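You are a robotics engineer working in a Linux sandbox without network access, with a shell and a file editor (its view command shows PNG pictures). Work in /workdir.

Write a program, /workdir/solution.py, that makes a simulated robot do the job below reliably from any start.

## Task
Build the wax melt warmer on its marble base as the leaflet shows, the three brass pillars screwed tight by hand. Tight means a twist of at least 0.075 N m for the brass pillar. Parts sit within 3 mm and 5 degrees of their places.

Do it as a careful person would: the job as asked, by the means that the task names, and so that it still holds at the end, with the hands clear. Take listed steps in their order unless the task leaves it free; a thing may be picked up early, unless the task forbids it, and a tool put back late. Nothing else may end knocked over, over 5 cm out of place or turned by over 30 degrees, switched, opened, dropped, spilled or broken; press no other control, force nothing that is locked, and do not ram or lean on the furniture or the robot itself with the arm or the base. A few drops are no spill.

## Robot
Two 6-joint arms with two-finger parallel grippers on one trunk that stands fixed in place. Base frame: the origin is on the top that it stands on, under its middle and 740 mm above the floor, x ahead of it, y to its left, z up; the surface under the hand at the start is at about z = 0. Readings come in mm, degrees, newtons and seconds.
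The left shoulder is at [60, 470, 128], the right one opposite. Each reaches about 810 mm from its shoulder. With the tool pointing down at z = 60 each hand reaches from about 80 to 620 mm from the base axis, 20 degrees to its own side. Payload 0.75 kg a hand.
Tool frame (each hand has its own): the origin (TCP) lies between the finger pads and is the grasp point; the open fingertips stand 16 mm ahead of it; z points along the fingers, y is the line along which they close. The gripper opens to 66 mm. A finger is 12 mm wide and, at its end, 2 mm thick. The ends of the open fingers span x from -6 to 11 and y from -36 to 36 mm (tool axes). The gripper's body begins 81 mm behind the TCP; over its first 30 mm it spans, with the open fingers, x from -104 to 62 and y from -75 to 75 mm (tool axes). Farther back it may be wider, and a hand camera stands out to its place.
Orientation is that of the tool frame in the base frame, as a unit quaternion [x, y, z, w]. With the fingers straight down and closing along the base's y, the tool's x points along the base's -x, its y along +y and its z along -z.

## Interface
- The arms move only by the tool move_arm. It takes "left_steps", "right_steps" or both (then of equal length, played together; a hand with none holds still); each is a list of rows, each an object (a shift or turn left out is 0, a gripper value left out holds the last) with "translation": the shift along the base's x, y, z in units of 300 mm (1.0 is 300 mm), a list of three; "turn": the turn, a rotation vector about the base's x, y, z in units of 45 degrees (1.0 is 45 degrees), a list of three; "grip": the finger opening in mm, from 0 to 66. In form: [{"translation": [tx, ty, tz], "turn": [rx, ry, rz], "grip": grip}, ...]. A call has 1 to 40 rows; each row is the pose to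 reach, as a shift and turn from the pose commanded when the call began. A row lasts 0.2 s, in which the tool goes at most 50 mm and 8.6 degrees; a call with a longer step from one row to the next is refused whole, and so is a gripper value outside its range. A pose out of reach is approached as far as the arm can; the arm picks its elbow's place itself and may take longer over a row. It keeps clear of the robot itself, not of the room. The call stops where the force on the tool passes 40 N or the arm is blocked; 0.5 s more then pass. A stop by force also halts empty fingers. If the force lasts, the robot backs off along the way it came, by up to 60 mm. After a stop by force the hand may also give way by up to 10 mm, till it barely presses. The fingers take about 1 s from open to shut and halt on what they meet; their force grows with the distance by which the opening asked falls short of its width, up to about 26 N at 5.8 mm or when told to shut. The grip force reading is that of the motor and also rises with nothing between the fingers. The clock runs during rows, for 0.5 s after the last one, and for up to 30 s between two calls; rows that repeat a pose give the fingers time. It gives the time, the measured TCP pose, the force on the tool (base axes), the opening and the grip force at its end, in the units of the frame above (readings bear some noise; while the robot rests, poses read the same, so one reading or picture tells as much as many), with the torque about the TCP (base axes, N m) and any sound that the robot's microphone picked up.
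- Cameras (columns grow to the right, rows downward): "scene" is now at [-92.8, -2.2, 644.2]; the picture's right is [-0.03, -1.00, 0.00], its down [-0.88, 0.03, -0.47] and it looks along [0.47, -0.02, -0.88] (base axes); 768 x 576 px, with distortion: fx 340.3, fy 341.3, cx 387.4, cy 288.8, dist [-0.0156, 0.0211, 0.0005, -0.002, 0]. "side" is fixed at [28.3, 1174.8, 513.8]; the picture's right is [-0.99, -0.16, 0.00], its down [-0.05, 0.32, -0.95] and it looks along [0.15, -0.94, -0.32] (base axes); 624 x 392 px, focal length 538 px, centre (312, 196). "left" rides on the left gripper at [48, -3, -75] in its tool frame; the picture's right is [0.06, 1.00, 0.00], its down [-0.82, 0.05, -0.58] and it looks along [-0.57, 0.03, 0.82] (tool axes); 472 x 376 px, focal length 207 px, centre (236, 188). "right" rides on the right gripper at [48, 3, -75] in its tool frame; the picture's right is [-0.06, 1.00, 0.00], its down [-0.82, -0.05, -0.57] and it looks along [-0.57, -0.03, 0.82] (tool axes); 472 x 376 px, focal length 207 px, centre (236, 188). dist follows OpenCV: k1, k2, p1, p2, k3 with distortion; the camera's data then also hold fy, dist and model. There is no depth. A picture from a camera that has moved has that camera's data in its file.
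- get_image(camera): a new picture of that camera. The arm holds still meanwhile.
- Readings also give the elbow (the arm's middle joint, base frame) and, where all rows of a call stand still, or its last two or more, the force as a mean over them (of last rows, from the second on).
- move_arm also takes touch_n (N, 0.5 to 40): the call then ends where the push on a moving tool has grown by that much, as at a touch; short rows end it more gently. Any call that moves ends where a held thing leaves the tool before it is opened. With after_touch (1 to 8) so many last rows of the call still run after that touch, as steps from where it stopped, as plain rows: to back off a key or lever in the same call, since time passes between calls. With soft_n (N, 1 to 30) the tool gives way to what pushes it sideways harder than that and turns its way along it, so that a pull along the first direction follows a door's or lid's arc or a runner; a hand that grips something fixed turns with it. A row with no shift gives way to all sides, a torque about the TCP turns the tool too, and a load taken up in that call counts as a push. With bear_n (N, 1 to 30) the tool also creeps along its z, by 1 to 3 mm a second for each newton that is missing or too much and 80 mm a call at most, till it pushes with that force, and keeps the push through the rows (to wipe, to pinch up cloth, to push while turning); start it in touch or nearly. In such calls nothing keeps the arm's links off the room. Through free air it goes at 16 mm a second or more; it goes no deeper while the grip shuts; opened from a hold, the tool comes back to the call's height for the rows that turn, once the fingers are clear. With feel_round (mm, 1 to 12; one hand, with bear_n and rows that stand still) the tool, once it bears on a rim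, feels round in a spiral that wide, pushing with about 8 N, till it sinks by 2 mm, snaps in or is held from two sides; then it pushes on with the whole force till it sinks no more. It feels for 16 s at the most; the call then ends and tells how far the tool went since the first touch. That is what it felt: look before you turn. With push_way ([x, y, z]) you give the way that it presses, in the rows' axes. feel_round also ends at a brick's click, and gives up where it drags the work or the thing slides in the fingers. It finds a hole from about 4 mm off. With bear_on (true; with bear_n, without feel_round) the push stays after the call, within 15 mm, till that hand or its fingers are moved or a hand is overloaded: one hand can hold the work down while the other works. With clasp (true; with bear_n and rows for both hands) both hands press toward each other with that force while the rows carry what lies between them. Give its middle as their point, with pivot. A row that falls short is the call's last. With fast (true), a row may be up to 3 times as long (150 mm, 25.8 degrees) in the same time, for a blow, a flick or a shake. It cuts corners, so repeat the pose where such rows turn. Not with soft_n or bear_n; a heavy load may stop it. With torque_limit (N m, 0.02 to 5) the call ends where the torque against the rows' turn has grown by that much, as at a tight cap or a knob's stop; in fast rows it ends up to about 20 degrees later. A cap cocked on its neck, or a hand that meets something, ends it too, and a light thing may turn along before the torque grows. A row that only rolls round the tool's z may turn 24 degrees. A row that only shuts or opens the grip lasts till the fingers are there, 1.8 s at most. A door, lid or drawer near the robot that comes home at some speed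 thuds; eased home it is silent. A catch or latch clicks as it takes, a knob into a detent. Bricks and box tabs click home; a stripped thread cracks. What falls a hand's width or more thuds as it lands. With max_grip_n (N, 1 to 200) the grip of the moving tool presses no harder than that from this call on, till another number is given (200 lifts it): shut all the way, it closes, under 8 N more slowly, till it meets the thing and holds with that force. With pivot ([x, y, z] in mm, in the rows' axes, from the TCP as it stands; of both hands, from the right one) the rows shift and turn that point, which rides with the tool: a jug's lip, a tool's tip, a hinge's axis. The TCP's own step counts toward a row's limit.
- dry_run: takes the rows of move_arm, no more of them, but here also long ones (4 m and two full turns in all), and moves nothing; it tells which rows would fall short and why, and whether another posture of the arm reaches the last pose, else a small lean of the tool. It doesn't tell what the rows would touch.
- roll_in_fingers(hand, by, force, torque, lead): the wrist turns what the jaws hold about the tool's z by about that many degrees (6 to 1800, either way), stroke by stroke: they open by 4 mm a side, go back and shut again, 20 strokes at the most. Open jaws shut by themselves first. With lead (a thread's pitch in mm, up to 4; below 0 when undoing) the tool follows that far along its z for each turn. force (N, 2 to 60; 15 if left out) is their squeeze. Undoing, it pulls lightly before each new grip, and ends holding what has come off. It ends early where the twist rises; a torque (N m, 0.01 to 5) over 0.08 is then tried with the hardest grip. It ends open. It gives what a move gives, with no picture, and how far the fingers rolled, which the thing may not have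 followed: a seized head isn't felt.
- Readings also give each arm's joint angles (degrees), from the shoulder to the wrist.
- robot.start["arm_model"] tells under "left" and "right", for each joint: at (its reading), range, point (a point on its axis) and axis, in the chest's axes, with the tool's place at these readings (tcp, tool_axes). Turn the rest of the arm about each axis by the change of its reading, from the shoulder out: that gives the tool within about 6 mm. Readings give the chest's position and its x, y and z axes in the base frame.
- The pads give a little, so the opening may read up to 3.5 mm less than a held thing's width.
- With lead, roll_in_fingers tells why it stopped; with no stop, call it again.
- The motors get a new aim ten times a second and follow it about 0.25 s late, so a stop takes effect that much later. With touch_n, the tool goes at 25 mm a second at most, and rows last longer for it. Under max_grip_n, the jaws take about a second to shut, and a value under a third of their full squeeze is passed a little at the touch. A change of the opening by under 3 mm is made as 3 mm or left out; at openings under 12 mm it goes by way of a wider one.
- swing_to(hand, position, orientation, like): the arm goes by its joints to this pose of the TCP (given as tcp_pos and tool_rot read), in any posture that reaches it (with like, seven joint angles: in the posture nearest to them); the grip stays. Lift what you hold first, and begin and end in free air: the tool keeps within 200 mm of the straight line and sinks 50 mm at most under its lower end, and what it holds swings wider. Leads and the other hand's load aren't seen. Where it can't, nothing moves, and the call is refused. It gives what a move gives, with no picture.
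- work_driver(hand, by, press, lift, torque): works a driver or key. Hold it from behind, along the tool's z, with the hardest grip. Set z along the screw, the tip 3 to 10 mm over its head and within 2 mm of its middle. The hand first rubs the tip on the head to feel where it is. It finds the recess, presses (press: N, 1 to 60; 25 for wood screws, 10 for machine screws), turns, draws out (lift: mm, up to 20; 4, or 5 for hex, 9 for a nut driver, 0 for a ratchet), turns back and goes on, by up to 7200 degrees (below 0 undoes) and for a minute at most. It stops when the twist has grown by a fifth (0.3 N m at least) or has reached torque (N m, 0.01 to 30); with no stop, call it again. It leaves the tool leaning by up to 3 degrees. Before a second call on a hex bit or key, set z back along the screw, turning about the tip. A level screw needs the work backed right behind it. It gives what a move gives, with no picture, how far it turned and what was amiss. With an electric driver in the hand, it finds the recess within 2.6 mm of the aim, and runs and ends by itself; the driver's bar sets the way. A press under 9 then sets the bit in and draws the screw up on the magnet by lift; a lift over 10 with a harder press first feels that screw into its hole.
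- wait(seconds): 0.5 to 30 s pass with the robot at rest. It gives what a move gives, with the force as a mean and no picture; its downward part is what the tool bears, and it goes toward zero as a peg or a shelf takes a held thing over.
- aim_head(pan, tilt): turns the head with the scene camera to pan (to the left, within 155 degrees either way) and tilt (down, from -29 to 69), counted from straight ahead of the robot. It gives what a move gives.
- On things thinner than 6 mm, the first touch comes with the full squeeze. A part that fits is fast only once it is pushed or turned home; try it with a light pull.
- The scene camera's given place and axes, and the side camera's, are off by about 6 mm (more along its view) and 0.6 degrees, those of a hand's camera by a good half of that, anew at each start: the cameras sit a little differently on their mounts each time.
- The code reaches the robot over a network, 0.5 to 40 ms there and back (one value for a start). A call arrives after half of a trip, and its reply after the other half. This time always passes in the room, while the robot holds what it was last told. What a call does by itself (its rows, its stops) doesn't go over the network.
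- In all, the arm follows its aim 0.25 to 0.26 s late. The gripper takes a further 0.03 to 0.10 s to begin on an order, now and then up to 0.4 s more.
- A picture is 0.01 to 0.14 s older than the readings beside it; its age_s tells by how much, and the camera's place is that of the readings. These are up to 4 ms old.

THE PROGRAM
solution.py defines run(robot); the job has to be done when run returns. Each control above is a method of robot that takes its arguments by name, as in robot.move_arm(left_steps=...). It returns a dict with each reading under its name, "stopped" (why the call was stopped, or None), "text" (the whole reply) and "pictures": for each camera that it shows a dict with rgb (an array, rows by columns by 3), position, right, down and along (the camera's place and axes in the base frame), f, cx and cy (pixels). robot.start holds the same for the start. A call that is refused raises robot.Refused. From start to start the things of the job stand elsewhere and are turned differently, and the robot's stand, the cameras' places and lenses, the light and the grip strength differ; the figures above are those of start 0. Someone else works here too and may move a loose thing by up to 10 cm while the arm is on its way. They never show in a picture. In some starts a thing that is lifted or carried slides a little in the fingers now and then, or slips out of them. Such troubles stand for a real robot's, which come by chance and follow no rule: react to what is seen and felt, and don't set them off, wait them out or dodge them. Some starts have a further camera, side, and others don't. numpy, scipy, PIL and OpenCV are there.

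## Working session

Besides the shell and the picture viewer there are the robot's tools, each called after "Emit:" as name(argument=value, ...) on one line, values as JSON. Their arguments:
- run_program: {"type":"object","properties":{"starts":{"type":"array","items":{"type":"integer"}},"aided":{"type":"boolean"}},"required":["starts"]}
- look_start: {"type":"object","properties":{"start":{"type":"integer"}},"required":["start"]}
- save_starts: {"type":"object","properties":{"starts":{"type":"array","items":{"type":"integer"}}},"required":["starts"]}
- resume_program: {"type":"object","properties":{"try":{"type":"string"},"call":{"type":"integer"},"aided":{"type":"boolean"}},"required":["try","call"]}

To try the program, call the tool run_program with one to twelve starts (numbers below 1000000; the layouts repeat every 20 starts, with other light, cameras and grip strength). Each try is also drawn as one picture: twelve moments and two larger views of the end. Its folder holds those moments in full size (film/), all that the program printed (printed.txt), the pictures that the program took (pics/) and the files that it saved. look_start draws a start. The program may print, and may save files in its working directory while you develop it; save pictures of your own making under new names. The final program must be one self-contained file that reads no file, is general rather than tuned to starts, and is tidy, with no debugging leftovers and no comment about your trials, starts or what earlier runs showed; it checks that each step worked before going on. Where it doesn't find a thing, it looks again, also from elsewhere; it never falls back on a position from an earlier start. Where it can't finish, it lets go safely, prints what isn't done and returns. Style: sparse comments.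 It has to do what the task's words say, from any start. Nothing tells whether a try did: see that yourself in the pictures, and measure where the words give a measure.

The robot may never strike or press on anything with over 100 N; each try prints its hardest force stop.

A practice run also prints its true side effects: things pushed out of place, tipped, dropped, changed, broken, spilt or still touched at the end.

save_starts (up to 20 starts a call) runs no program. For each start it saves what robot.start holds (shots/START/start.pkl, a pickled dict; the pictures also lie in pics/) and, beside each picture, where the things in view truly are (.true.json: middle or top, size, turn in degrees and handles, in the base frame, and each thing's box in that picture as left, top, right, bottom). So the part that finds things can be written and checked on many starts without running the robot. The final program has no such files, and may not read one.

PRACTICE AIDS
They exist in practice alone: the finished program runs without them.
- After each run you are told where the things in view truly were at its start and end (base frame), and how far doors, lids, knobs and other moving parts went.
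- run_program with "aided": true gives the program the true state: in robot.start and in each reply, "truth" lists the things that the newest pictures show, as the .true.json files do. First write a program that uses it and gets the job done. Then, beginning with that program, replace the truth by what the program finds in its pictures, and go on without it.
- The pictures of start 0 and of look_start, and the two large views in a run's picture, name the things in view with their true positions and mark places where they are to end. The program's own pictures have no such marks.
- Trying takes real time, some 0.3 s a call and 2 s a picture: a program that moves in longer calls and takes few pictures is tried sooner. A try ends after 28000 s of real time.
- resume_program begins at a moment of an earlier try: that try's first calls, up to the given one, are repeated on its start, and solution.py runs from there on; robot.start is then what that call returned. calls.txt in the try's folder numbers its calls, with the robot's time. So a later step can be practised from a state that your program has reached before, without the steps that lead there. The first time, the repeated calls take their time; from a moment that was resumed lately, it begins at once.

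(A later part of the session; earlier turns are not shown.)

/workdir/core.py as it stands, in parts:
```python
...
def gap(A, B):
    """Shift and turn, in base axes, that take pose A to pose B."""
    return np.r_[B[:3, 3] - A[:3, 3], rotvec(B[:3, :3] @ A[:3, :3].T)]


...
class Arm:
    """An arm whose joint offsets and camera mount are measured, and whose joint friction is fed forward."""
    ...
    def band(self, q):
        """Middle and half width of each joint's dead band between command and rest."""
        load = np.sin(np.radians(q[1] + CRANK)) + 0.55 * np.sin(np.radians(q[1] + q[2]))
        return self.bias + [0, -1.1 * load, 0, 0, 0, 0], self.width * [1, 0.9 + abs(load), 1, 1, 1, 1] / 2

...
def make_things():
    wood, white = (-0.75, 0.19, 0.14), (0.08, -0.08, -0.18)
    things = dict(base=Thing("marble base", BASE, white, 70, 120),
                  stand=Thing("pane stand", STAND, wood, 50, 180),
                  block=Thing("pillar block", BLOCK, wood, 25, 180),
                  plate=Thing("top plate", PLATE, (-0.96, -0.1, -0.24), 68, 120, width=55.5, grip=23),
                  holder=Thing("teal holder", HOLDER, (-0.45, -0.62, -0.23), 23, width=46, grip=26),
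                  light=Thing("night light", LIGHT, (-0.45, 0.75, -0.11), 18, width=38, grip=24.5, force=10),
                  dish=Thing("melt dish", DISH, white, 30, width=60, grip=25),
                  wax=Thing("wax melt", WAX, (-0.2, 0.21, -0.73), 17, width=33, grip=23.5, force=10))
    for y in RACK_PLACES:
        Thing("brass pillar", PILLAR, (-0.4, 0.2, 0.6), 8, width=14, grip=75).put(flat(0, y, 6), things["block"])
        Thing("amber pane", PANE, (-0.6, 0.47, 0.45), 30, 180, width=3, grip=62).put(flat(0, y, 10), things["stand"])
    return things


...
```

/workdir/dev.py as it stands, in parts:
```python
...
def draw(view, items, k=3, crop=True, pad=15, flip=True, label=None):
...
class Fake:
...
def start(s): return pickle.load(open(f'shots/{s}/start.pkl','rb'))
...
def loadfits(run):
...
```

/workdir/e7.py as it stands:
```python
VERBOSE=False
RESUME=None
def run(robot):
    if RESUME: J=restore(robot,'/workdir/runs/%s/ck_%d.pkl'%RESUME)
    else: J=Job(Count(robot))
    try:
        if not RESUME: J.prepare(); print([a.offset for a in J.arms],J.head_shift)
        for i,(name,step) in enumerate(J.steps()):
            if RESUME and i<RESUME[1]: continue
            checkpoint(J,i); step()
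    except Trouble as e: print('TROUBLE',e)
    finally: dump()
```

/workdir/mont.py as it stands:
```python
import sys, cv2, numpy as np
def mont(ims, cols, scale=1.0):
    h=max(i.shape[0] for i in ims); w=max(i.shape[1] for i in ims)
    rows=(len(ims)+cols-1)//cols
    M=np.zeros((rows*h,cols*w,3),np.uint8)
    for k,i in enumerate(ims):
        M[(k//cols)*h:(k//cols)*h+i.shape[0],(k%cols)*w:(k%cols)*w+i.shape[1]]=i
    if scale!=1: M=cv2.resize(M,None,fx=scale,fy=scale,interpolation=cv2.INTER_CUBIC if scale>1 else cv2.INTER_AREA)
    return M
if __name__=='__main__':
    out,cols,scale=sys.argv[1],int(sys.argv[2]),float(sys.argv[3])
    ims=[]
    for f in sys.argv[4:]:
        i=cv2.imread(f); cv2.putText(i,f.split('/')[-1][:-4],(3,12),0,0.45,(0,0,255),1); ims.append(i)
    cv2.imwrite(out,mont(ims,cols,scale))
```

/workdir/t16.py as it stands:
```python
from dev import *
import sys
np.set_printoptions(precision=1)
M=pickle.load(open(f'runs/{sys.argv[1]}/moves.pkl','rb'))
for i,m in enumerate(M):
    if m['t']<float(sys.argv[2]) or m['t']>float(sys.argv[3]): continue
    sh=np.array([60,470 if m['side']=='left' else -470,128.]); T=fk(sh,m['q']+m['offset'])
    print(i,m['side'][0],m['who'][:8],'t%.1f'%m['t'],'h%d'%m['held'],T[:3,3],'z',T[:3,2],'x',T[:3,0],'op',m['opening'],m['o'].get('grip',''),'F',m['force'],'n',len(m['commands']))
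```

```bash
cd /workdir && python - <<'E'
from dev import *
F=loadfits('020_start8')
for i in list(range(28,36))+list(range(53,65)): e=F[i]; print(i,e['who'],e['name'],'%.2f %d'%(e['share'],e['count']),gap(e['T0'],e['T']))
ims=[]
for i in (30,31,33,55,58,60,62):
    e=F[i]; items=[(e['model'],e['T'])]
    if F[i+1]['name']=='marble base': items.append((F[i+1]['model'],F[i+1]['T']))
    im=draw(e['view'],items,k=2,crop=False,label=None)[200:700,280:680].copy(); cv2.putText(im,str(i),(3,14),0,0.5,(0,0,255),1); ims.append(im)
cv2.imwrite('v/a.png',mont(ims,4))
E
python t16.py 020_start8 405 458 | cut -c1-140
```

```text
28 sight pillar block 0.93 171 [-0.46 -1.19  0.13 -0.28  0.19  0.24]
29 sight pillar block 0.92 176 [ 0.07  0.36  0.13 -0.24  0.19  0.09]
30 in_hand brass pillar 0.73 47 [-1.19  0.98 -1.51  0.44  0.32 -0.01]
31 in_hand brass pillar 0.81 50 [ 0.57 -1.59  0.54 -1.39 -0.98  0.01]
32 sight marble base 0.98 179 [ 0.28 -0.25  0.21  0.02  0.49  0.13]
33 in_hand brass pillar 0.82 51 [-0.24  0.17  0.79 -0.08 -0.04  0.  ]
34 sight marble base 0.95 178 [ 0.05 -0.13  0.01  0.01  0.53  0.07]
35 sight marble base 0.83 464 [-0.17 -0.82 -0.48 -0.52 -0.88 -1.14]
53 sight pillar block 0.86 136 [ 0.39  0.93 -0.07  0.11  0.12  0.12]
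54 sight pillar block 0.84 130 [-0.13  1.9   0.11  0.11  0.17 -0.09]
55 in_hand brass pillar 0.78 57 [-0.26 -0.73  0.75 -0.24 -0.03 -0.  ]
56 in_hand brass pillar 0.74 54 [ 0.62  0.38  0.14  0.19 -0.41  0.  ]
57 sight marble base 0.89 150 [-0.92 -0.02 -0.62 -0.17 -0.14  0.68]
58 in_hand brass pillar 0.72 53 [-0.31 -0.47 -0.22 -0.35  0.24 -0.  ]
59 sight marble base 0.86 154 [ 0.03 -0.05 -0.38  0.25  0.13  1.14]
60 in_hand brass pillar 0.68 54 [-1.03 -2.91  0.7  -2.35  0.86  0.02]
61 sight marble base 0.88 150 [ 0.1   0.02 -0.69  0.29  0.1   0.09]
62 in_hand brass pillar 0.77 68 [-1.99 -4.    1.13 -3.43  1.67 -0.  ]
63 sight marble base 0.88 152 [-0.37 -0.22 -0.43  0.22  0.08 -0.  ]
64 sight marble base 0.69 401 [-0.33 -0.13 -1.54 -0.05 -0.67  0.28]
154 r move t405.3 h0 [340.3 -58.8  78.6] z [-0. -0. -1.] x [-0.5 -0.9  0. ] op 32.0  F [4.7, 7.9, 0.4] n 2
155 r move t406.7 h0 [338.8 -58.8  79.5] z [-0. -0. -1.] x [-0.5 -0.9  0. ] op 32.0  F [1.0, 0.3, -2.7] n 2
156 r move t408.0 h0 [340.7 -57.2  82. ] z [ 0.  0. -1.] x [-0.5 -0.9 -0. ] op 32.0  F [0.6, 1.3, -1.9] n 2
157 r g t409.2 h0 [340.7 -56.9  82.3] z [ 0.  0. -1.] x [-0.5 -0.9 -0. ] op 13.2 0 F [0.3, 1.0, -0.6] n 1
158 r g t409.9 h0 [340.8 -56.8  82.7] z [ 0.  0. -1.] x [-0.5 -0.9 -0. ] op 13.2 0 F [2.4, 4.1, -0.2] n 1
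159 r move t412.1 h1 [340.9 -57.3 101.2] z [ 0.  0. -1.] x [-0.5 -0.9 -0. ] op 13.2  F [0.2, -0.1, -4.8] n 6
160 r move t416.7 h1 [270.1  57.8 122.2] z [ 0.  0. -1.] x [-0.4 -0.9 -0. ] op 13.2  F [-4.9, -10.5, -3.8] n 18
161 r move t419.1 h1 [276.3  59.2 117.7] z [ 0.  0. -1.] x [-0.4 -0.9 -0. ] op 13.2  F [1.0, 3.3, 1.4] n 4
162 r move t421.5 h1 [274.9  57.  101.9] z [-0.  0. -1.] x [-0.4 -0.9 -0. ] op 13.2  F [5.0, 15.0, -0.2] n 4
163 r move t422.8 h1 [273.2  59.  108.1] z [ 0.  0. -1.] x [-0.4 -0.9 -0. ] op 13.2  F [3.7, 9.7, 0.5] n 2
164 r move t424.2 h1 [275.   57.7 103.9] z [-0.  0. -1.] x [-0.4 -0.9 -0. ] op 13.2  F [4.7, 13.8, 1.1] n 2
165 r move t425.5 h1 [275.2  57.1 108.3] z [-0.  0. -1.] x [-0.4 -0.9 -0. ] op 13.2  F [-0.7, -2.6, -5.1] n 2
166 r move t426.9 h1 [274.   57.8 105.7] z [ 0.  0. -1.] x [-0.4 -0.9 -0. ] op 13.2  F [-0.5, -1.9, -3.5] n 2
167 r move t428.6 h1 [275.8  59.4 103.2] z [ 0.  0. -1.] x [-0.4 -0.9 -0. ] op 13.2  F [4.3, 11.1, 5.5] n 4
168 r move t430.8 h1 [276.9  60.9 103. ] z [ 0.  0. -1.] x [-0.4 -0.9 -0. ] op 13.2  F [2.3, 3.2, 12.0] n 5
169 r move t432.5 h1 [275.6  59.3 113.9] z [ 0.  0. -1.] x [-0.4 -0.9 -0. ] op 13.2  F [-4.2, -10.0, -3.5] n 3
170 r move t434.8 h1 [274.8  57.5 102.8] z [ 0.  0. -1.] x [-0.4 -0.9 -0. ] op 13.2  F [5.6, 13.8, 0.6] n 3
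171 r move t436.2 h1 [275.3  57.7 104.1] z [ 0.   0.1 -1. ] x [-0.4 -0.9 -0.1] op 13.2  F [4.2, 10.7, -0.6] n 2
172 r move t437.7 h1 [274.7  56.6 105.4] z [ 0.   0.1 -1. ] x [-0.4 -0.9 -0.1] op 13.2  F [4.5, 10.3, -0.9] n 2
173 r move t439.1 h1 [274.5  58.3 106.1] z [ 0.   0.1 -1. ] x [-0.4 -0.9 -0.1] op 13.2  F [-3.3, -7.5, -2.9] n 2
174 r move t440.4 h1 [276.1  57.4 106.2] z [ 0.   0.1 -1. ] x [-0.4 -0.9 -0.1] op 13.2  F [-1.0, -0.6, -1.3] n 2
175 r move t442.4 h1 [278.   58.5 102.3] z [ 0.   0.1 -1. ] x [-0.4 -0.9 -0.1] op 13.2  F [5.1, 8.6, 14.1] n 5
176 r move t444.4 h1 [278.2  59.  102. ] z [ 0.   0.1 -1. ] x [-0.4 -0.9 -0.1] op 13.2  F [2.6, 2.7, 11.7] n 5
177 r move t446.1 h1 [274.9  56.1 114.1] z [ 0.   0.1 -1. ] x [-0.4 -0.9 -0.1] op 13.2  F [-4.3, -12.3, -3.9] n 4
178 r move t449.1 h1 [272.6  56.3 102.1] z [ 0.   0.1 -1. ] x [-0.4 -0.9 -0.1] op 13.2  F [5.2, 12.8, 0.1] n 4
179 r move t450.4 h1 [272.7  57.4 104.4] z [ 0.   0.1 -1. ] x [-0.4 -0.9 -0.1] op 13.2  F [5.0, 12.3, -0.4] n 2
180 r move t451.8 h1 [272.3  57.2 107.7] z [ 0.   0.1 -1. ] x [-0.4 -0.9 -0.1] op 13.2  F [1.4, 2.6, -4.1] n 2
181 r move t453.1 h1 [272.4  56.4 103.9] z [ 0.   0.1 -1. ] x [-0.4 -0.9 -0.1] op 13.2  F [1.7, 3.7, 1.2] n 2
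182 r move t454.5 h1 [273.7  58.2 109.7] z [ 0.   0.1 -1. ] x [-0.4 -0.9 -0.1] op 13.2  F [-4.8, -12.0, -4.0] n 2
183 r move t456.6 h1 [273.2  56.5  95.4] z [ 0.1  0.1 -1. ] x [-0.4 -0.9 -0.1] op 13.2  F [4.2, 8.4, 2.3] n 6
184 r g t457.7 h0 [273.   56.5  93.1] z [ 0.1  0.1 -1. ] x [-0.4 -0.9 -0.1] op 24.1 24 F [5.4, 10.1, 1.6] n 1
```

View /workdir/v/a.png

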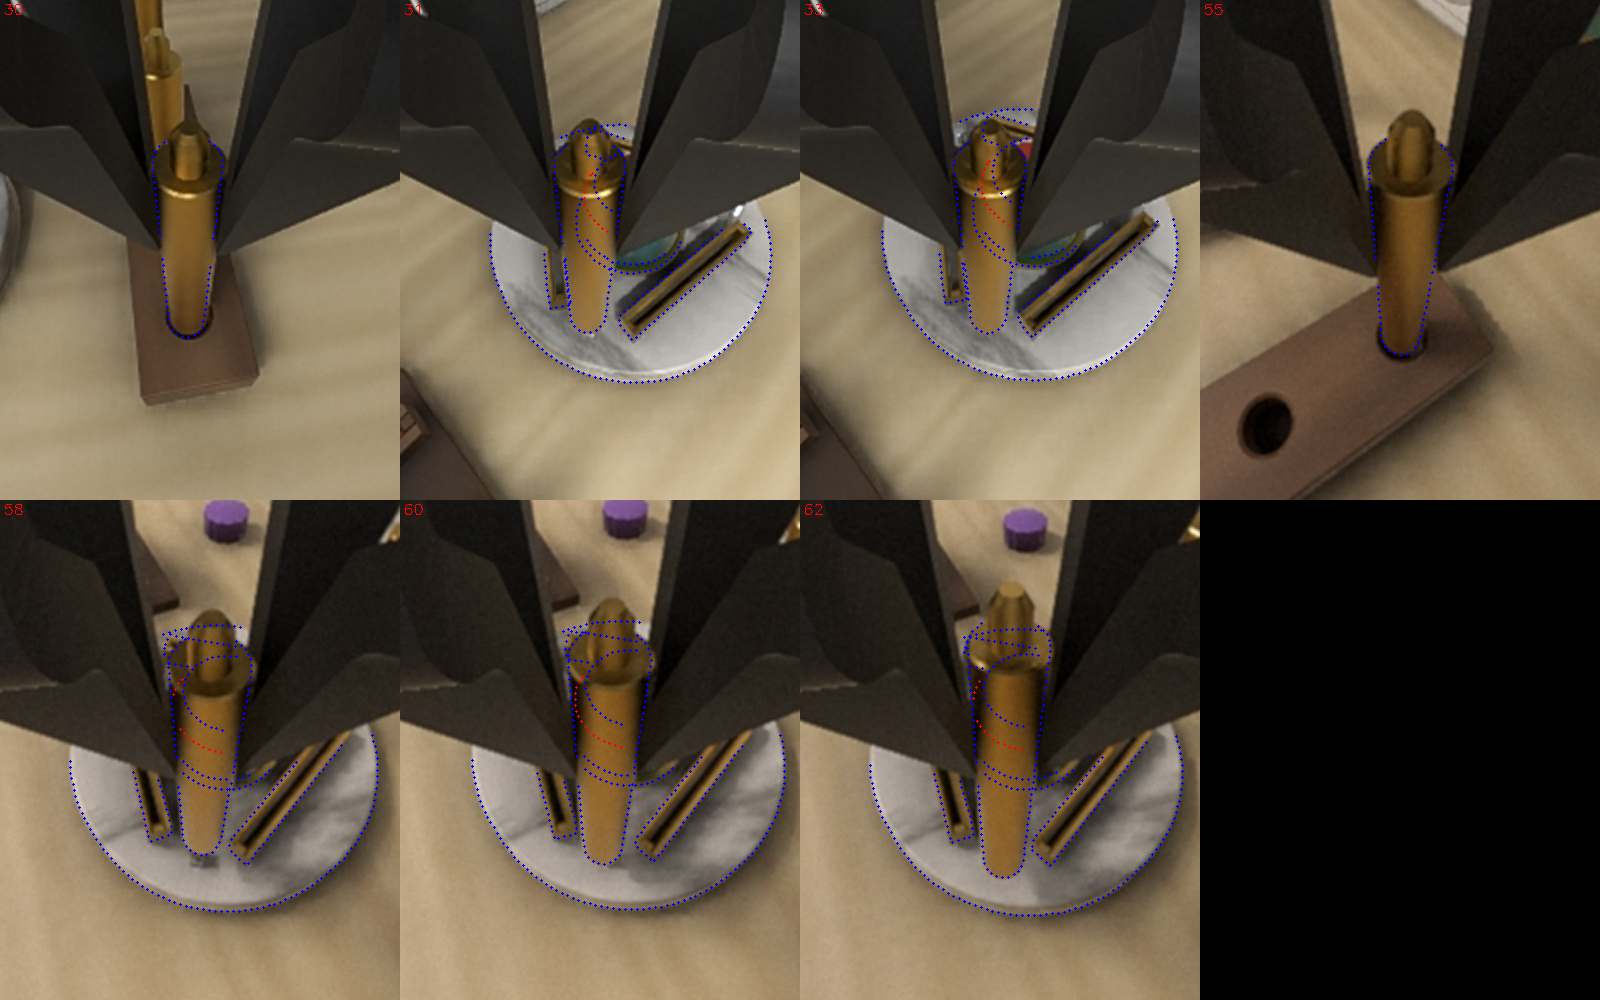

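```bash
cd /workdir && cat > t17.py <<'E'
from dev import *
np.set_printoptions(precision=2)
for run in ['020_start%d'%s for s in (4,5,6,7,8,9)]+['018_start0']:
  M=pickle.load(open(f'runs/{run}/moves.pkl','rb'))
  for side in ('left','right'):
    a=Arm(Fake(start(0)),side); prev=None; H=[[] for _ in range(6)]; S=[[] for _ in range(6)]
    for m in M:
        if m['side']!=side: continue
        if m['who']!='move' or 'torque_limit' in m['o'] or abs(m['force'][2])>5.5: prev=None; continue
        c=m['commands'][-1]; q=m['q']; mid,half=a.band(q)
        d=np.diff(np.vstack([m['c0'],m['commands']]),axis=0)
        way=np.array([np.sign(x[abs(x)>1e-6][-1]) if (abs(x)>1e-6).any() else 0 for x in d.T])
        mono=np.array([(x*w>=-1e-9).all() for x,w in zip(d.T,way)])
        slid=mono&((q-m['q0'])*way>0.1); lead=c-q-mid
        if prev and abs(q-m['q0']).max()<6:
            for j in range(6):
                if slid[j] and prev[0][j]:
                    if way[j]!=prev[1][j]: H[j].append((lead[j]-prev[2][j])*way[j]/2/half[j])
                    else: S[j].append((lead[j]-prev[2][j])*way[j])
        prev=(slid,way,lead)
    print(run[4:],side[0],' '.join('%.2f±%.2f(%d)'%(np.median(h),1.48*np.median(abs(h-np.median(h))),len(h)) if h else '-' for h in H),'| same',' '.join('%.2f'%np.std(s) if s else '-' for s in S))
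E
python t17.py 2>&1 | grep -v Warn; cat > t18.py <<'E'
from dev import *
import sys
np.set_printoptions(precision=2)
M=pickle.load(open(f'runs/{sys.argv[1]}/moves.pkl','rb'))
a=Arm(Fake(start(0)),'left')
for i in range(int(sys.argv[2]),int(sys.argv[3])):
    m=M[i]; c=m['commands'][-1]; q=m['q']; mid,half=a.band(q)
    print(i,'dc',(c-m['c0'])[[0,1,2,4]],'dq',(q-m['q0'])[[0,1,2,4]],'lead',(c-q-mid)[[0,1,2,4]],half[[0,1,2,4]],len(m['commands']))
E
python t18.py 020_start8 160 184
```

```text
start4 l 0.77±0.23(13) 1.03±0.02(5) 0.73±0.31(12) 0.36±0.72(21) 0.47±0.58(21) 0.30±0.55(20) | same 0.24 0.19 0.53 0.06 0.25 0.25
start4 r 0.59±0.15(14) 0.96±0.09(4) 0.37±0.50(7) 0.70±0.19(5) 0.42±0.84(7) 0.67±0.33(6) | same 0.09 0.27 0.47 0.00 0.44 0.34
start5 l 0.63±0.31(15) 1.05±0.01(2) 0.96±0.21(11) 0.78±0.90(3) 0.61±0.43(11) 0.09±0.55(7) | same 0.07 0.09 0.21 0.08 0.20 0.14
start5 r 0.76±0.16(19) 1.07±0.16(6) 0.74±0.22(18) 0.93±0.66(12) 0.61±0.74(12) 0.84±0.43(17) | same - 0.22 0.46 0.12 0.45 0.23
start6 l 0.88±0.32(12) 1.03±0.06(2) 0.59±0.20(30) 0.36±0.56(16) 0.43±0.51(29) 0.60±0.63(23) | same 0.10 0.14 0.25 0.12 0.25 0.16
start6 r 0.53±0.10(8) 0.98±0.00(1) 0.86±0.04(5) -0.44±1.52(4) 0.62±0.58(7) 0.23±0.75(6) | same - 0.07 0.00 0.40 0.21 4.27
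start7 l 0.73±0.32(19) 0.99±0.06(6) 0.80±0.16(23) 0.56±1.10(13) 0.55±0.51(15) 0.67±0.98(9) | same 0.12 0.19 4.31 0.18 5.54 1.22
start7 r 1.26±0.59(2) 1.00±0.05(2) 0.45±0.28(7) 0.99±0.01(3) -0.21±0.31(4) 0.81±1.01(6) | same 0.00 0.17 0.24 0.17 0.18 0.14
start8 l 0.79±0.23(18) 1.01±0.03(8) 0.81±0.22(29) 0.33±0.95(12) 0.74±0.67(12) 0.81±0.42(15) | same 0.07 0.19 0.60 0.16 0.32 0.11
start8 r 0.78±0.20(12) 1.05±0.05(2) 0.71±0.54(22) 0.78±0.29(8) 0.20±1.18(18) 0.91±0.64(13) | same 0.14 0.22 0.49 0.20 0.33 0.23
start9 l 0.54±0.21(29) 0.98±0.03(4) 0.74±0.51(17) 0.65±0.43(17) 0.76±0.60(19) 0.70±0.40(20) | same 0.04 0.20 0.42 0.11 0.24 0.10
start9 r 0.85±0.28(15) 1.05±0.14(3) 0.59±0.29(18) 0.59±0.65(12) 0.52±0.64(13) 0.62±0.33(12) | same 0.04 0.42 0.77 0.17 0.50 0.16
start0 l 0.98±0.07(2) - 0.76±0.32(6) 0.01±0.30(2) 0.42±0.07(4) 0.40±0.99(4) | same 0.00 0.00 - - 0.00 0.00
start0 r 0.69±0.21(15) 1.14±0.01(2) 1.10±0.52(8) 0.13±0.67(7) 0.91±0.58(13) 0.34±0.93(11) | same 0.04 0.15 0.28 0.16 0.24 0.38
160 dc [ 13.02  21.57 -38.43  18.23] dq [ 12.81  19.65 -39.34  19.02] lead [ 0.19  0.8  -0.23 -0.45] [0.17 1.16 0.4  0.17] 18
161 dc [-1.05  1.78 -2.11  0.65] dq [-0.7   1.05 -1.12 -0.2 ] lead [-0.16  1.54 -1.21  0.39] [0.17 1.17 0.4  0.17] 4
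162 dc [-0.11 -3.35  4.89 -3.05] dq [-0.2  -0.82  4.61 -2.94] lead [-0.07 -0.99 -0.93  0.28] [0.17 1.16 0.4  0.17] 4
163 dc [ 0.41 -0.2  -1.32  0.59] dq [ 0.23 -0.01 -1.17  0.64] lead [ 0.11 -1.17 -1.07  0.23] [0.17 1.16 0.4  0.17] 2
164 dc [-0.5  -0.19  1.45 -0.75] dq [-0.21 -0.11  1.01 -0.68] lead [-0.19 -1.26 -0.63  0.16] [0.17 1.16 0.4  0.17] 2
165 dc [ 0.39 -0.08 -1.16  0.63] dq [-0.04  0.03 -0.89  0.89] lead [ 0.24 -1.36 -0.89 -0.11] [0.17 1.16 0.4  0.17] 2
166 dc [ 0.08 -0.11  1.34 -0.96] dq [ 0.17 -0.41  1.29 -1.11] lead [ 0.15 -1.06 -0.84  0.03] [0.17 1.16 0.4  0.17] 2
167 dc [-0.42 -0.15  2.6  -2.4 ] dq [-0.14 -0.42  1.3  -1.69] lead [-0.13 -0.79  0.46 -0.68] [0.17 1.16 0.4  0.17] 4
168 dc [ 0.34  2.22  0.9  -0.83] dq [-0.08 -0.38  0.77 -1.15] lead [ 0.29  1.81  0.59 -0.37] [0.17 1.16 0.4  0.17] 5
169 dc [-0.04  0.84 -6.55  5.29] dq [ 0.06  1.4  -4.77  4.45] lead [ 0.19  1.26 -1.19  0.48] [0.17 1.16 0.4  0.17] 3
170 dc [ 0.   -6.43 10.27 -7.66] dq [ 0.03 -3.4   8.57 -6.53] lead [ 0.16 -1.8   0.5  -0.65] [0.17 1.15 0.4  0.17] 3
171 dc [ 0.   -0.75  0.89 -0.78] dq [ 0.03 -0.34  0.4  -0.47] lead [ 0.12 -2.21  0.99 -0.96] [0.17 1.15 0.4  0.17] 2
172 dc [ 0.   -0.41  0.49 -0.31] dq [ 0.03 -0.62  0.92 -0.43] lead [ 0.1  -2.    0.56 -0.85] [0.17 1.15 0.4  0.17] 2
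173 dc [-0.31  2.5  -1.23  0.47] dq [-0.09  0.02 -0.14 -0.3 ] lead [-0.12  0.47 -0.53 -0.08] [0.17 1.15 0.4  0.17] 2
174 dc [ 0.    0.19 -0.29  0.42] dq [-0.16 -0.02  0.02  0.04] lead [ 0.04  0.68 -0.84  0.29] [0.17 1.15 0.4  0.17] 2
175 dc [ 0.36  0.12  3.1  -2.52] dq [ 0.   -0.58  1.87 -2.21] lead [ 0.4   1.37  0.4  -0.02] [0.17 1.14 0.4  0.17] 5
176 dc [ 0.    0.04  0.73 -0.75] dq [ 0.07 -0.42  0.85 -0.94] lead [0.33 1.83 0.28 0.17] [0.17 1.14 0.4  0.17] 5
177 dc [ 0.01  0.14 -5.26  4.67] dq [ 0.16  0.38 -3.09  4.03] lead [ 0.18  1.59 -1.9   0.81] [0.17 1.14 0.4  0.17] 4
178 dc [ 0.21 -6.17  9.93 -8.92] dq [ 0.23 -3.24  8.38 -7.7 ] lead [ 0.16 -1.37 -0.35 -0.41] [0.17 1.13 0.4  0.17] 4
179 dc [ 0.   -0.69  0.75 -0.87] dq [ 0.03 -0.73  0.98 -1.26] lead [ 0.13 -1.34 -0.57 -0.02] [0.17 1.12 0.4  0.17] 2
180 dc [ 0.   -0.   -1.03  0.74] dq [-0.01 -0.08 -0.49  0.65] lead [ 0.13 -1.26 -1.1   0.06] [0.17 1.12 0.4  0.17] 2
181 dc [ 0.    2.28  1.07 -0.61] dq [-0.03  0.01  0.7  -0.56] lead [ 0.16  1.01 -0.73  0.01] [0.17 1.12 0.4  0.17] 2
182 dc [ 0.    0.1  -1.23  0.64] dq [ 0.01  0.4  -1.82  1.23] lead [ 0.15  0.72 -0.14 -0.58] [0.17 1.13 0.4  0.17] 2
183 dc [ 0.   -2.3   4.29 -3.6 ] dq [-0.02 -0.69  4.02 -3.69] lead [ 0.17 -0.9   0.13 -0.49] [0.17 1.12 0.4  0.17] 6
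```

```bash
cd /workdir && cat build.sh && wc -l src/*.py dbg.py e7.py && cat src/a_kin.py src/d_arm.py
```

```text
#!/bin/sh
cd /workdir
cat src/*.py > core.py
cat core.py "$@" > solution.py
  105 src/a_kin.py
  195 src/b_vision.py
   94 src/c_models.py
  199 src/d_arm.py
   65 src/e_scene.py
  447 src/f_job.py
   94 dbg.py
   12 e7.py
 1211 total
import copy

import cv2
import numpy as np
from scipy.ndimage import map_coordinates
from scipy.optimize import least_squares
from scipy.spatial import ConvexHull
from scipy.spatial.transform import Rotation

# Lengths are in mm, angles in degrees, poses are 4x4 matrices in the robot's base frame.

UP = np.array([0.0, 0.0, 1.0])
DOWN = np.diag([-1.0, 1.0, -1.0])
UPPER, FORE, HAND, CRANK = 305.85, 300.0, 199.7, 11.23
REACH = 599.0
norm = np.linalg.norm


def rot(v):
    return cv2.Rodrigues(np.radians(np.array(v, float)))[0]


def rotvec(R):
    v = np.array([R[2, 1] - R[1, 2], R[0, 2] - R[2, 0], R[1, 0] - R[0, 1]]) / 2
    if np.trace(R) < -0.9:
        return Rotation.from_matrix(R).as_rotvec(degrees=True)
    return v * heading([(np.trace(R) - 1) / 2, norm(v)]) / max(norm(v), 1e-15)


def rz(a):
    return rot([0, 0, a])


def ry(a):
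    return rot([0, a, 0])


def pose(R, p):
    T = np.eye(4)
    T[:3, :3], T[:3, 3] = R, p
    return T


def flat(x, y, z=0.0, yaw=0.0):
    return pose(rz(yaw), [x, y, z])


def inv(T):
    return pose(T[:3, :3].T, -T[:3, :3].T @ T[:3, 3])


def apply(T, P):
    return np.asarray(P, float) @ T[:3, :3].T + T[:3, 3]


def gap(A, B):
    """Shift and turn, in base axes, that take pose A to pose B."""
    return np.r_[B[:3, 3] - A[:3, 3], rotvec(B[:3, :3] @ A[:3, :3].T)]


def nudge(T, d):
    return pose(rot(d[3:6]) @ T[:3, :3], T[:3, 3] + d[:3])


def raised(T, dz):
    return flat(0, 0, dz) @ T


def wrap(a, period=360.0):
    return (a + period / 2) % period - period / 2


def heading(v):
    return np.degrees(np.arctan2(v[1], v[0]))


def lean(T):
    return np.degrees(np.arccos(min(1.0, abs(T[2, 2]))))


def fk(shoulder, q):
    A = rz(q[0])
    p = shoulder + A @ ry(q[1] + CRANK)[:, 2] * UPPER
    A = A @ ry(q[1] + q[2])
    p = p + A[:, 2] * FORE
    A = A @ rz(q[3]) @ ry(q[4]) @ rz(q[5])
    return pose(A, p + A[:, 2] * HAND)


def stretch(shoulder, T):
    return norm(T[:3, 3] - T[:3, 2] * HAND - shoulder)


def ik(shoulder, T):
    w = T[:3, 3] - T[:3, 2] * HAND - shoulder
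    bend = np.arccos(np.clip((w @ w - UPPER ** 2 - FORE ** 2) / (2 * UPPER * FORE), -1, 0.98))
    lift = heading([UPPER + FORE * np.cos(bend), FORE * np.sin(bend)])
    q0, q1, q2 = heading(w), heading([w[2], norm(w[:2])]) - lift - CRANK, np.degrees(bend) + CRANK
    W = (rz(q0) @ ry(q1 + q2)).T @ T[:3, :3]
    return np.array([q0, q1, q2, heading(W[:, 2]), heading([W[2, 2], norm(W[:2, 2])]), heading([-W[2, 0], W[2, 1]])])


def jacobian(shoulder, q):
    T = fk(shoulder, q)
    return np.array([gap(T, fk(shoulder, q + d)) for d in np.eye(6) * 0.02]).T / 0.02


# ---- Arms ----

MOUNTS = dict(left=pose(rot([-28.08, -26.47, 83.62]), [47.75, -2.9, -75.21]),
              right=pose(rot([-26.84, -28.56, 90.19]), [48.01, 3.11, -75.19]))


class Trouble(Exception):
    pass


class Arm:
    """An arm whose joint offsets and camera mount are measured, and whose joint friction is fed forward."""

    def __init__(self, robot, side):
        self.robot, self.side = robot, side
        self.sign = 1 if side == "left" else -1
        self.shoulder = np.array([60.0, 470.0 * self.sign, 128.0])
        self.offset, self.mount, self.finger_mount = np.zeros(6), MOUNTS[side], MOUNTS[side]
        self.width = np.array([0.34, 1.0, 0.8, 0.2, 0.35, 0.3])
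        self.bias, self.way = np.zeros(6), np.zeros(6)
        self.children, self.parked, self.adrift = [], False, True
        self.read(robot.start)
        self.command = self.q + self.band(self.q)[0]

    def read(self, reply):
        q = np.array(reply[self.side + "_joint angles"])[[0, 1, 3, 4, 5, 6]]
        q = q * ([-1, 1, 1, -1, 1, -1] if self.side == "left" else 1)
        J = jacobian(self.shoulder, q)[:3]
        miss = reply[self.side + "_tcp_pos"] - fk(self.shoulder, q)[:3, 3]
        self.q = q + J.T @ np.linalg.solve(J @ J.T + np.eye(3), miss)
        self.opening = reply[self.side + "_opening"]
        self.reply = reply

    @property
    def T(self):
        return fk(self.shoulder, self.q + self.offset)

    def azimuth(self, p):
        return heading(p[:2] - self.shoulder[:2])

    def aim(self, p, yaw=0.0, tilt=0.0):
        """The tool at p, turned by yaw from the arm's own direction and tilted to point away from the shoulder."""
        return pose(rz(self.azimuth(p)) @ ry(-tilt) @ rz(yaw) @ DOWN, p)

    def reaches(self, T, margin=0.0):
        q = ik(self.shoulder, T)
        return (stretch(self.shoulder, T) < REACH - margin and -95 < q[1] < 66 and q[2] < 165
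                and abs(q[3]) < 100 and 10 < q[4] < 121 and abs(q[5]) < 160)

    def eased(self, T, pivot=None):
        """T, tilted about a point to face away from the shoulder as far as it takes to reach it."""
        pivot = T[:3, 3] if pivot is None else pivot
        axis = rz(self.azimuth(pivot))[:, 1]
        for tilt in range(60):
            R = rot(-tilt * axis)
            E = pose(R, pivot - R @ pivot) @ T
            if stretch(self.shoulder, E) < REACH and ik(self.shoulder, E)[4] < 120:
                break
        return E

    def polar(self, T):
        """Radius, azimuth and height of the tool, then its tilt (two numbers) and roll in the arm's plane."""
        p, a = T[:3, 3], self.azimuth(T[:3, 3])
        R = rz(-a) @ T[:3, :3] @ DOWN
        swing = np.cross(UP, R[:, 2])
        swing *= heading([R[2, 2], norm(swing)]) / max(norm(swing), 1e-12)
        return np.r_[norm(p[:2] - self.shoulder[:2]), a, p[2], swing[:2], heading((rot(-swing) @ R)[:, 0])]

    def between(self, start, goal, shares):
        a, b = self.polar(start), self.polar(goal)
        return [pose(rz(w[1]) @ rot([w[3], w[4], 0]) @ rz(w[5]) @ DOWN, np.r_[self.shoulder[:2], w[2]] + rz(w[1])[:, 0] * w[0])
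                for w in a + np.outer(shares, b - a)]

    def path(self, start, goal, speed):
        length = max(norm(goal[:3, 3] - start[:3, 3]), norm((self.polar(goal) - self.polar(start))[3:]) * 3.5)
        n = int(max(2, np.ceil(length / speed * 7.5), min(6, np.sqrt(length) * 1.3)))
        t = np.arange(1, n + 1) / n
        return self.between(start, goal, t * t * (3 - 2 * t))

    def band(self, q):
        """Middle and half width of each joint's dead band between command and rest."""
        load = np.sin(np.radians(q[1] + CRANK)) + 0.55 * np.sin(np.radians(q[1] + q[2]))
        return self.bias + [0, -1.1 * load, 0, 0, 0, 0], self.width * [1, 0.9 + abs(load), 1, 1, 1, 1] / 2

    def anchor(self):
        """Give an absolute pose, so that the commanded one is known exactly from here on."""
        self.bias, self.adrift = np.zeros(6), False
        self.command = self.q + self.band(self.q)[0]
        T = fk(self.shoulder, self.command)
        self.read(self.robot.swing_to(hand=self.side, position=list(T[:3, 3]), like=self.reply[self.side + "_joint angles"],
                                      orientation=list(Rotation.from_matrix(T[:3, :3]).as_quat())))

    def send(self, commands, hold=2, grip=None, **options):
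        """Play joint commands as rows. False if they end at the torque limit; any other stop is trouble."""
        chain = [self.command]
        for b in commands:
            a = chain[-1]
            step = gap(fk(self.shoulder, a), fk(self.shoulder, b))
            n = int(max(norm(step[:3]) / 45, norm(step[3:]) / 7.5) if (a[:5] != b[:5]).any() else abs(b[5] - a[5]) / 23) + 1
            chain += [a + (b - a) * (i + 1) / n for i in range(n - 1)] + [b]
        chain += chain[-1:] * hold
        while len(chain) > 1:
            steps = [gap(fk(self.shoulder, chain[0]), fk(self.shoulder, q)) for q in chain[1:41]]
            n = next((i for i, d in enumerate(steps) if norm(d[3:]) > 155), len(steps))
            rows = [dict(translation=list(d[:3] / 300), turn=list(d[3:] / 45)) for d in steps[:n]]
            if grip is not None:
                rows[0]["grip"] = float(grip)
            lead = chain[0] - self.q
            self.read(self.robot.move_arm(**{self.side + "_steps": rows}, **options))
            chain, why = chain[n:], self.reply["stopped"]
            self.command = self.q + lead if why else chain[0]
            self.adrift |= bool(why)
            if why and "torque grew" in why:
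                return False
            if why:
                raise Trouble(why)
        return True

    def move(self, *goals, speed=150, **options):
        return self.follow([T for a, b in zip((self.T, *goals), goals) for T in self.path(a, b, speed)], **options)

    def follow(self, poses, free=True, **options):
        """Go through these poses, each joint led by its dead band; in free air, learn where the bands lie."""
        aim, way, self.parked = self.q.copy(), self.way.copy(), False
        middle, half = self.band(aim)
        slack, run, commands = np.clip(self.command - aim - middle, -half, half), np.zeros(6), []
        for T in poses:
            q = ik(self.shoulder, T) - self.offset
            middle, half = self.band(q)
            go, sense = abs(q - aim) > 0.04, np.sign(q - aim)
            run[go & (sense != way)] = 0
            run[go] += abs(q - aim)[go]
            way[go], aim[go] = sense[go], q[go]
            slack = np.where(go, way * half, slack)
            commands.append(aim + middle + slack)
        self.way = way
        done = self.send(commands, **options)
        if free:
            middle, half = self.band(self.q)
            lead, slid = self.command - middle - self.q, (run > 0) & (run - (aim - self.q) * way > 0.06)
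            self.bias = self.bias + lead - np.where(slid, way * half, np.clip(lead, -half, half))
        return done

    def roll(self, angle, step=22.0, **options):
        angles = np.linspace(self.command[5], angle, int(abs(angle - self.command[5]) / step) + 2)[1:]
        return self.send([np.r_[self.command[:5], a] for a in angles], hold=0, **options)

    def relax(self, press, **options):
        """Command the middle of the dead bands, so that shaking leaves the arm where it is; press leans it downward."""
        middle, half = self.band(self.q)
        self.send([self.q + middle + half * [0, press, 0, 0, 0, 0]], **options)

    def settle(self, goal, point, tolerance, tries=5):
        """Correct until a point that rides with the tool is that close, sideways, to where the goal puts it."""
        local = apply(inv(goal), point)
        for attempt in range(tries + 1):
            miss = apply(self.T, local) - point
            if attempt == tries or (norm(miss[:2]) < tolerance and abs(miss[2]) < 1.2 + tolerance and norm(gap(self.T, goal)[3:]) < 1.5):
                return attempt
            self.move(goal, speed=40)

    def grip(self, opening, force=200):
        for _ in range(6):
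            before = self.opening
            self.send([self.command], hold=0, grip=opening, max_grip_n=force)
            if abs(self.opening - opening) < 1.5 or abs(self.opening - before) < 0.4:
                break

    def look(self):
        view = View(self.robot.get_image(camera=self.side)["pictures"][self.side], self.T @ self.mount)
        view.solids = solids(fingers(self.opening), self.T)
        return view

    def find_mount(self, picture):
        """The open fingers in the hand's picture tell where its camera sits."""
        view, model = View(picture, self.mount), finger_edges(self.opening)
        _, T = max((search(view, model, flat(0, 0, z), 8, 1, blur=3) for z in range(-8, 9, 2)), key=lambda r: r[0])
        T, share, _ = fit(view, model, T, [4, 4, 4, 0.4, 0.4, 0.4], (8, 6, 4, 3, 2, 2))
        self.mount = self.finger_mount = inv(T) @ self.mount
        return share


def calibrate(arms, sightings):
    """Fit joint offsets and mounts to (arm, joint angles, base in the camera's frame). Gives the base and the worst miss."""
    doubt = np.tile([1.2, 1.5, 2, 2.5, 2.5, 2.5, 0.5, 0.5, 0.5, 0.25, 0.25, 0.25], len(arms))

    def misses(x):
        base, own = flat(x[-3], x[-2], 0, x[-1]), dict(zip(arms, x[:-3].reshape(-1, 12)))
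        return np.concatenate([gap(base, fk(arm.shoulder, q + own[arm][:6]) @ nudge(arm.finger_mount, own[arm][6:]) @ seen)
                               / [0.5, 0.5, 0.8, 0.4, 0.4, 0.25] for arm, q, seen in sightings] + [x[:-3] / doubt])

    arm, q, seen = sightings[0]
    first = fk(arm.shoulder, q) @ arm.mount @ seen
    x = least_squares(misses, np.r_[0 * doubt, first[:2, 3], heading(first[:, 0])], loss="soft_l1", f_scale=2).x
    for arm, own in zip(arms, x[:-3].reshape(-1, 12)):
        arm.offset, arm.mount = own[:6], nudge(arm.finger_mount, own[6:])
    return flat(x[-3], x[-2], 0, x[-1]), abs(misses(x)).max()
```

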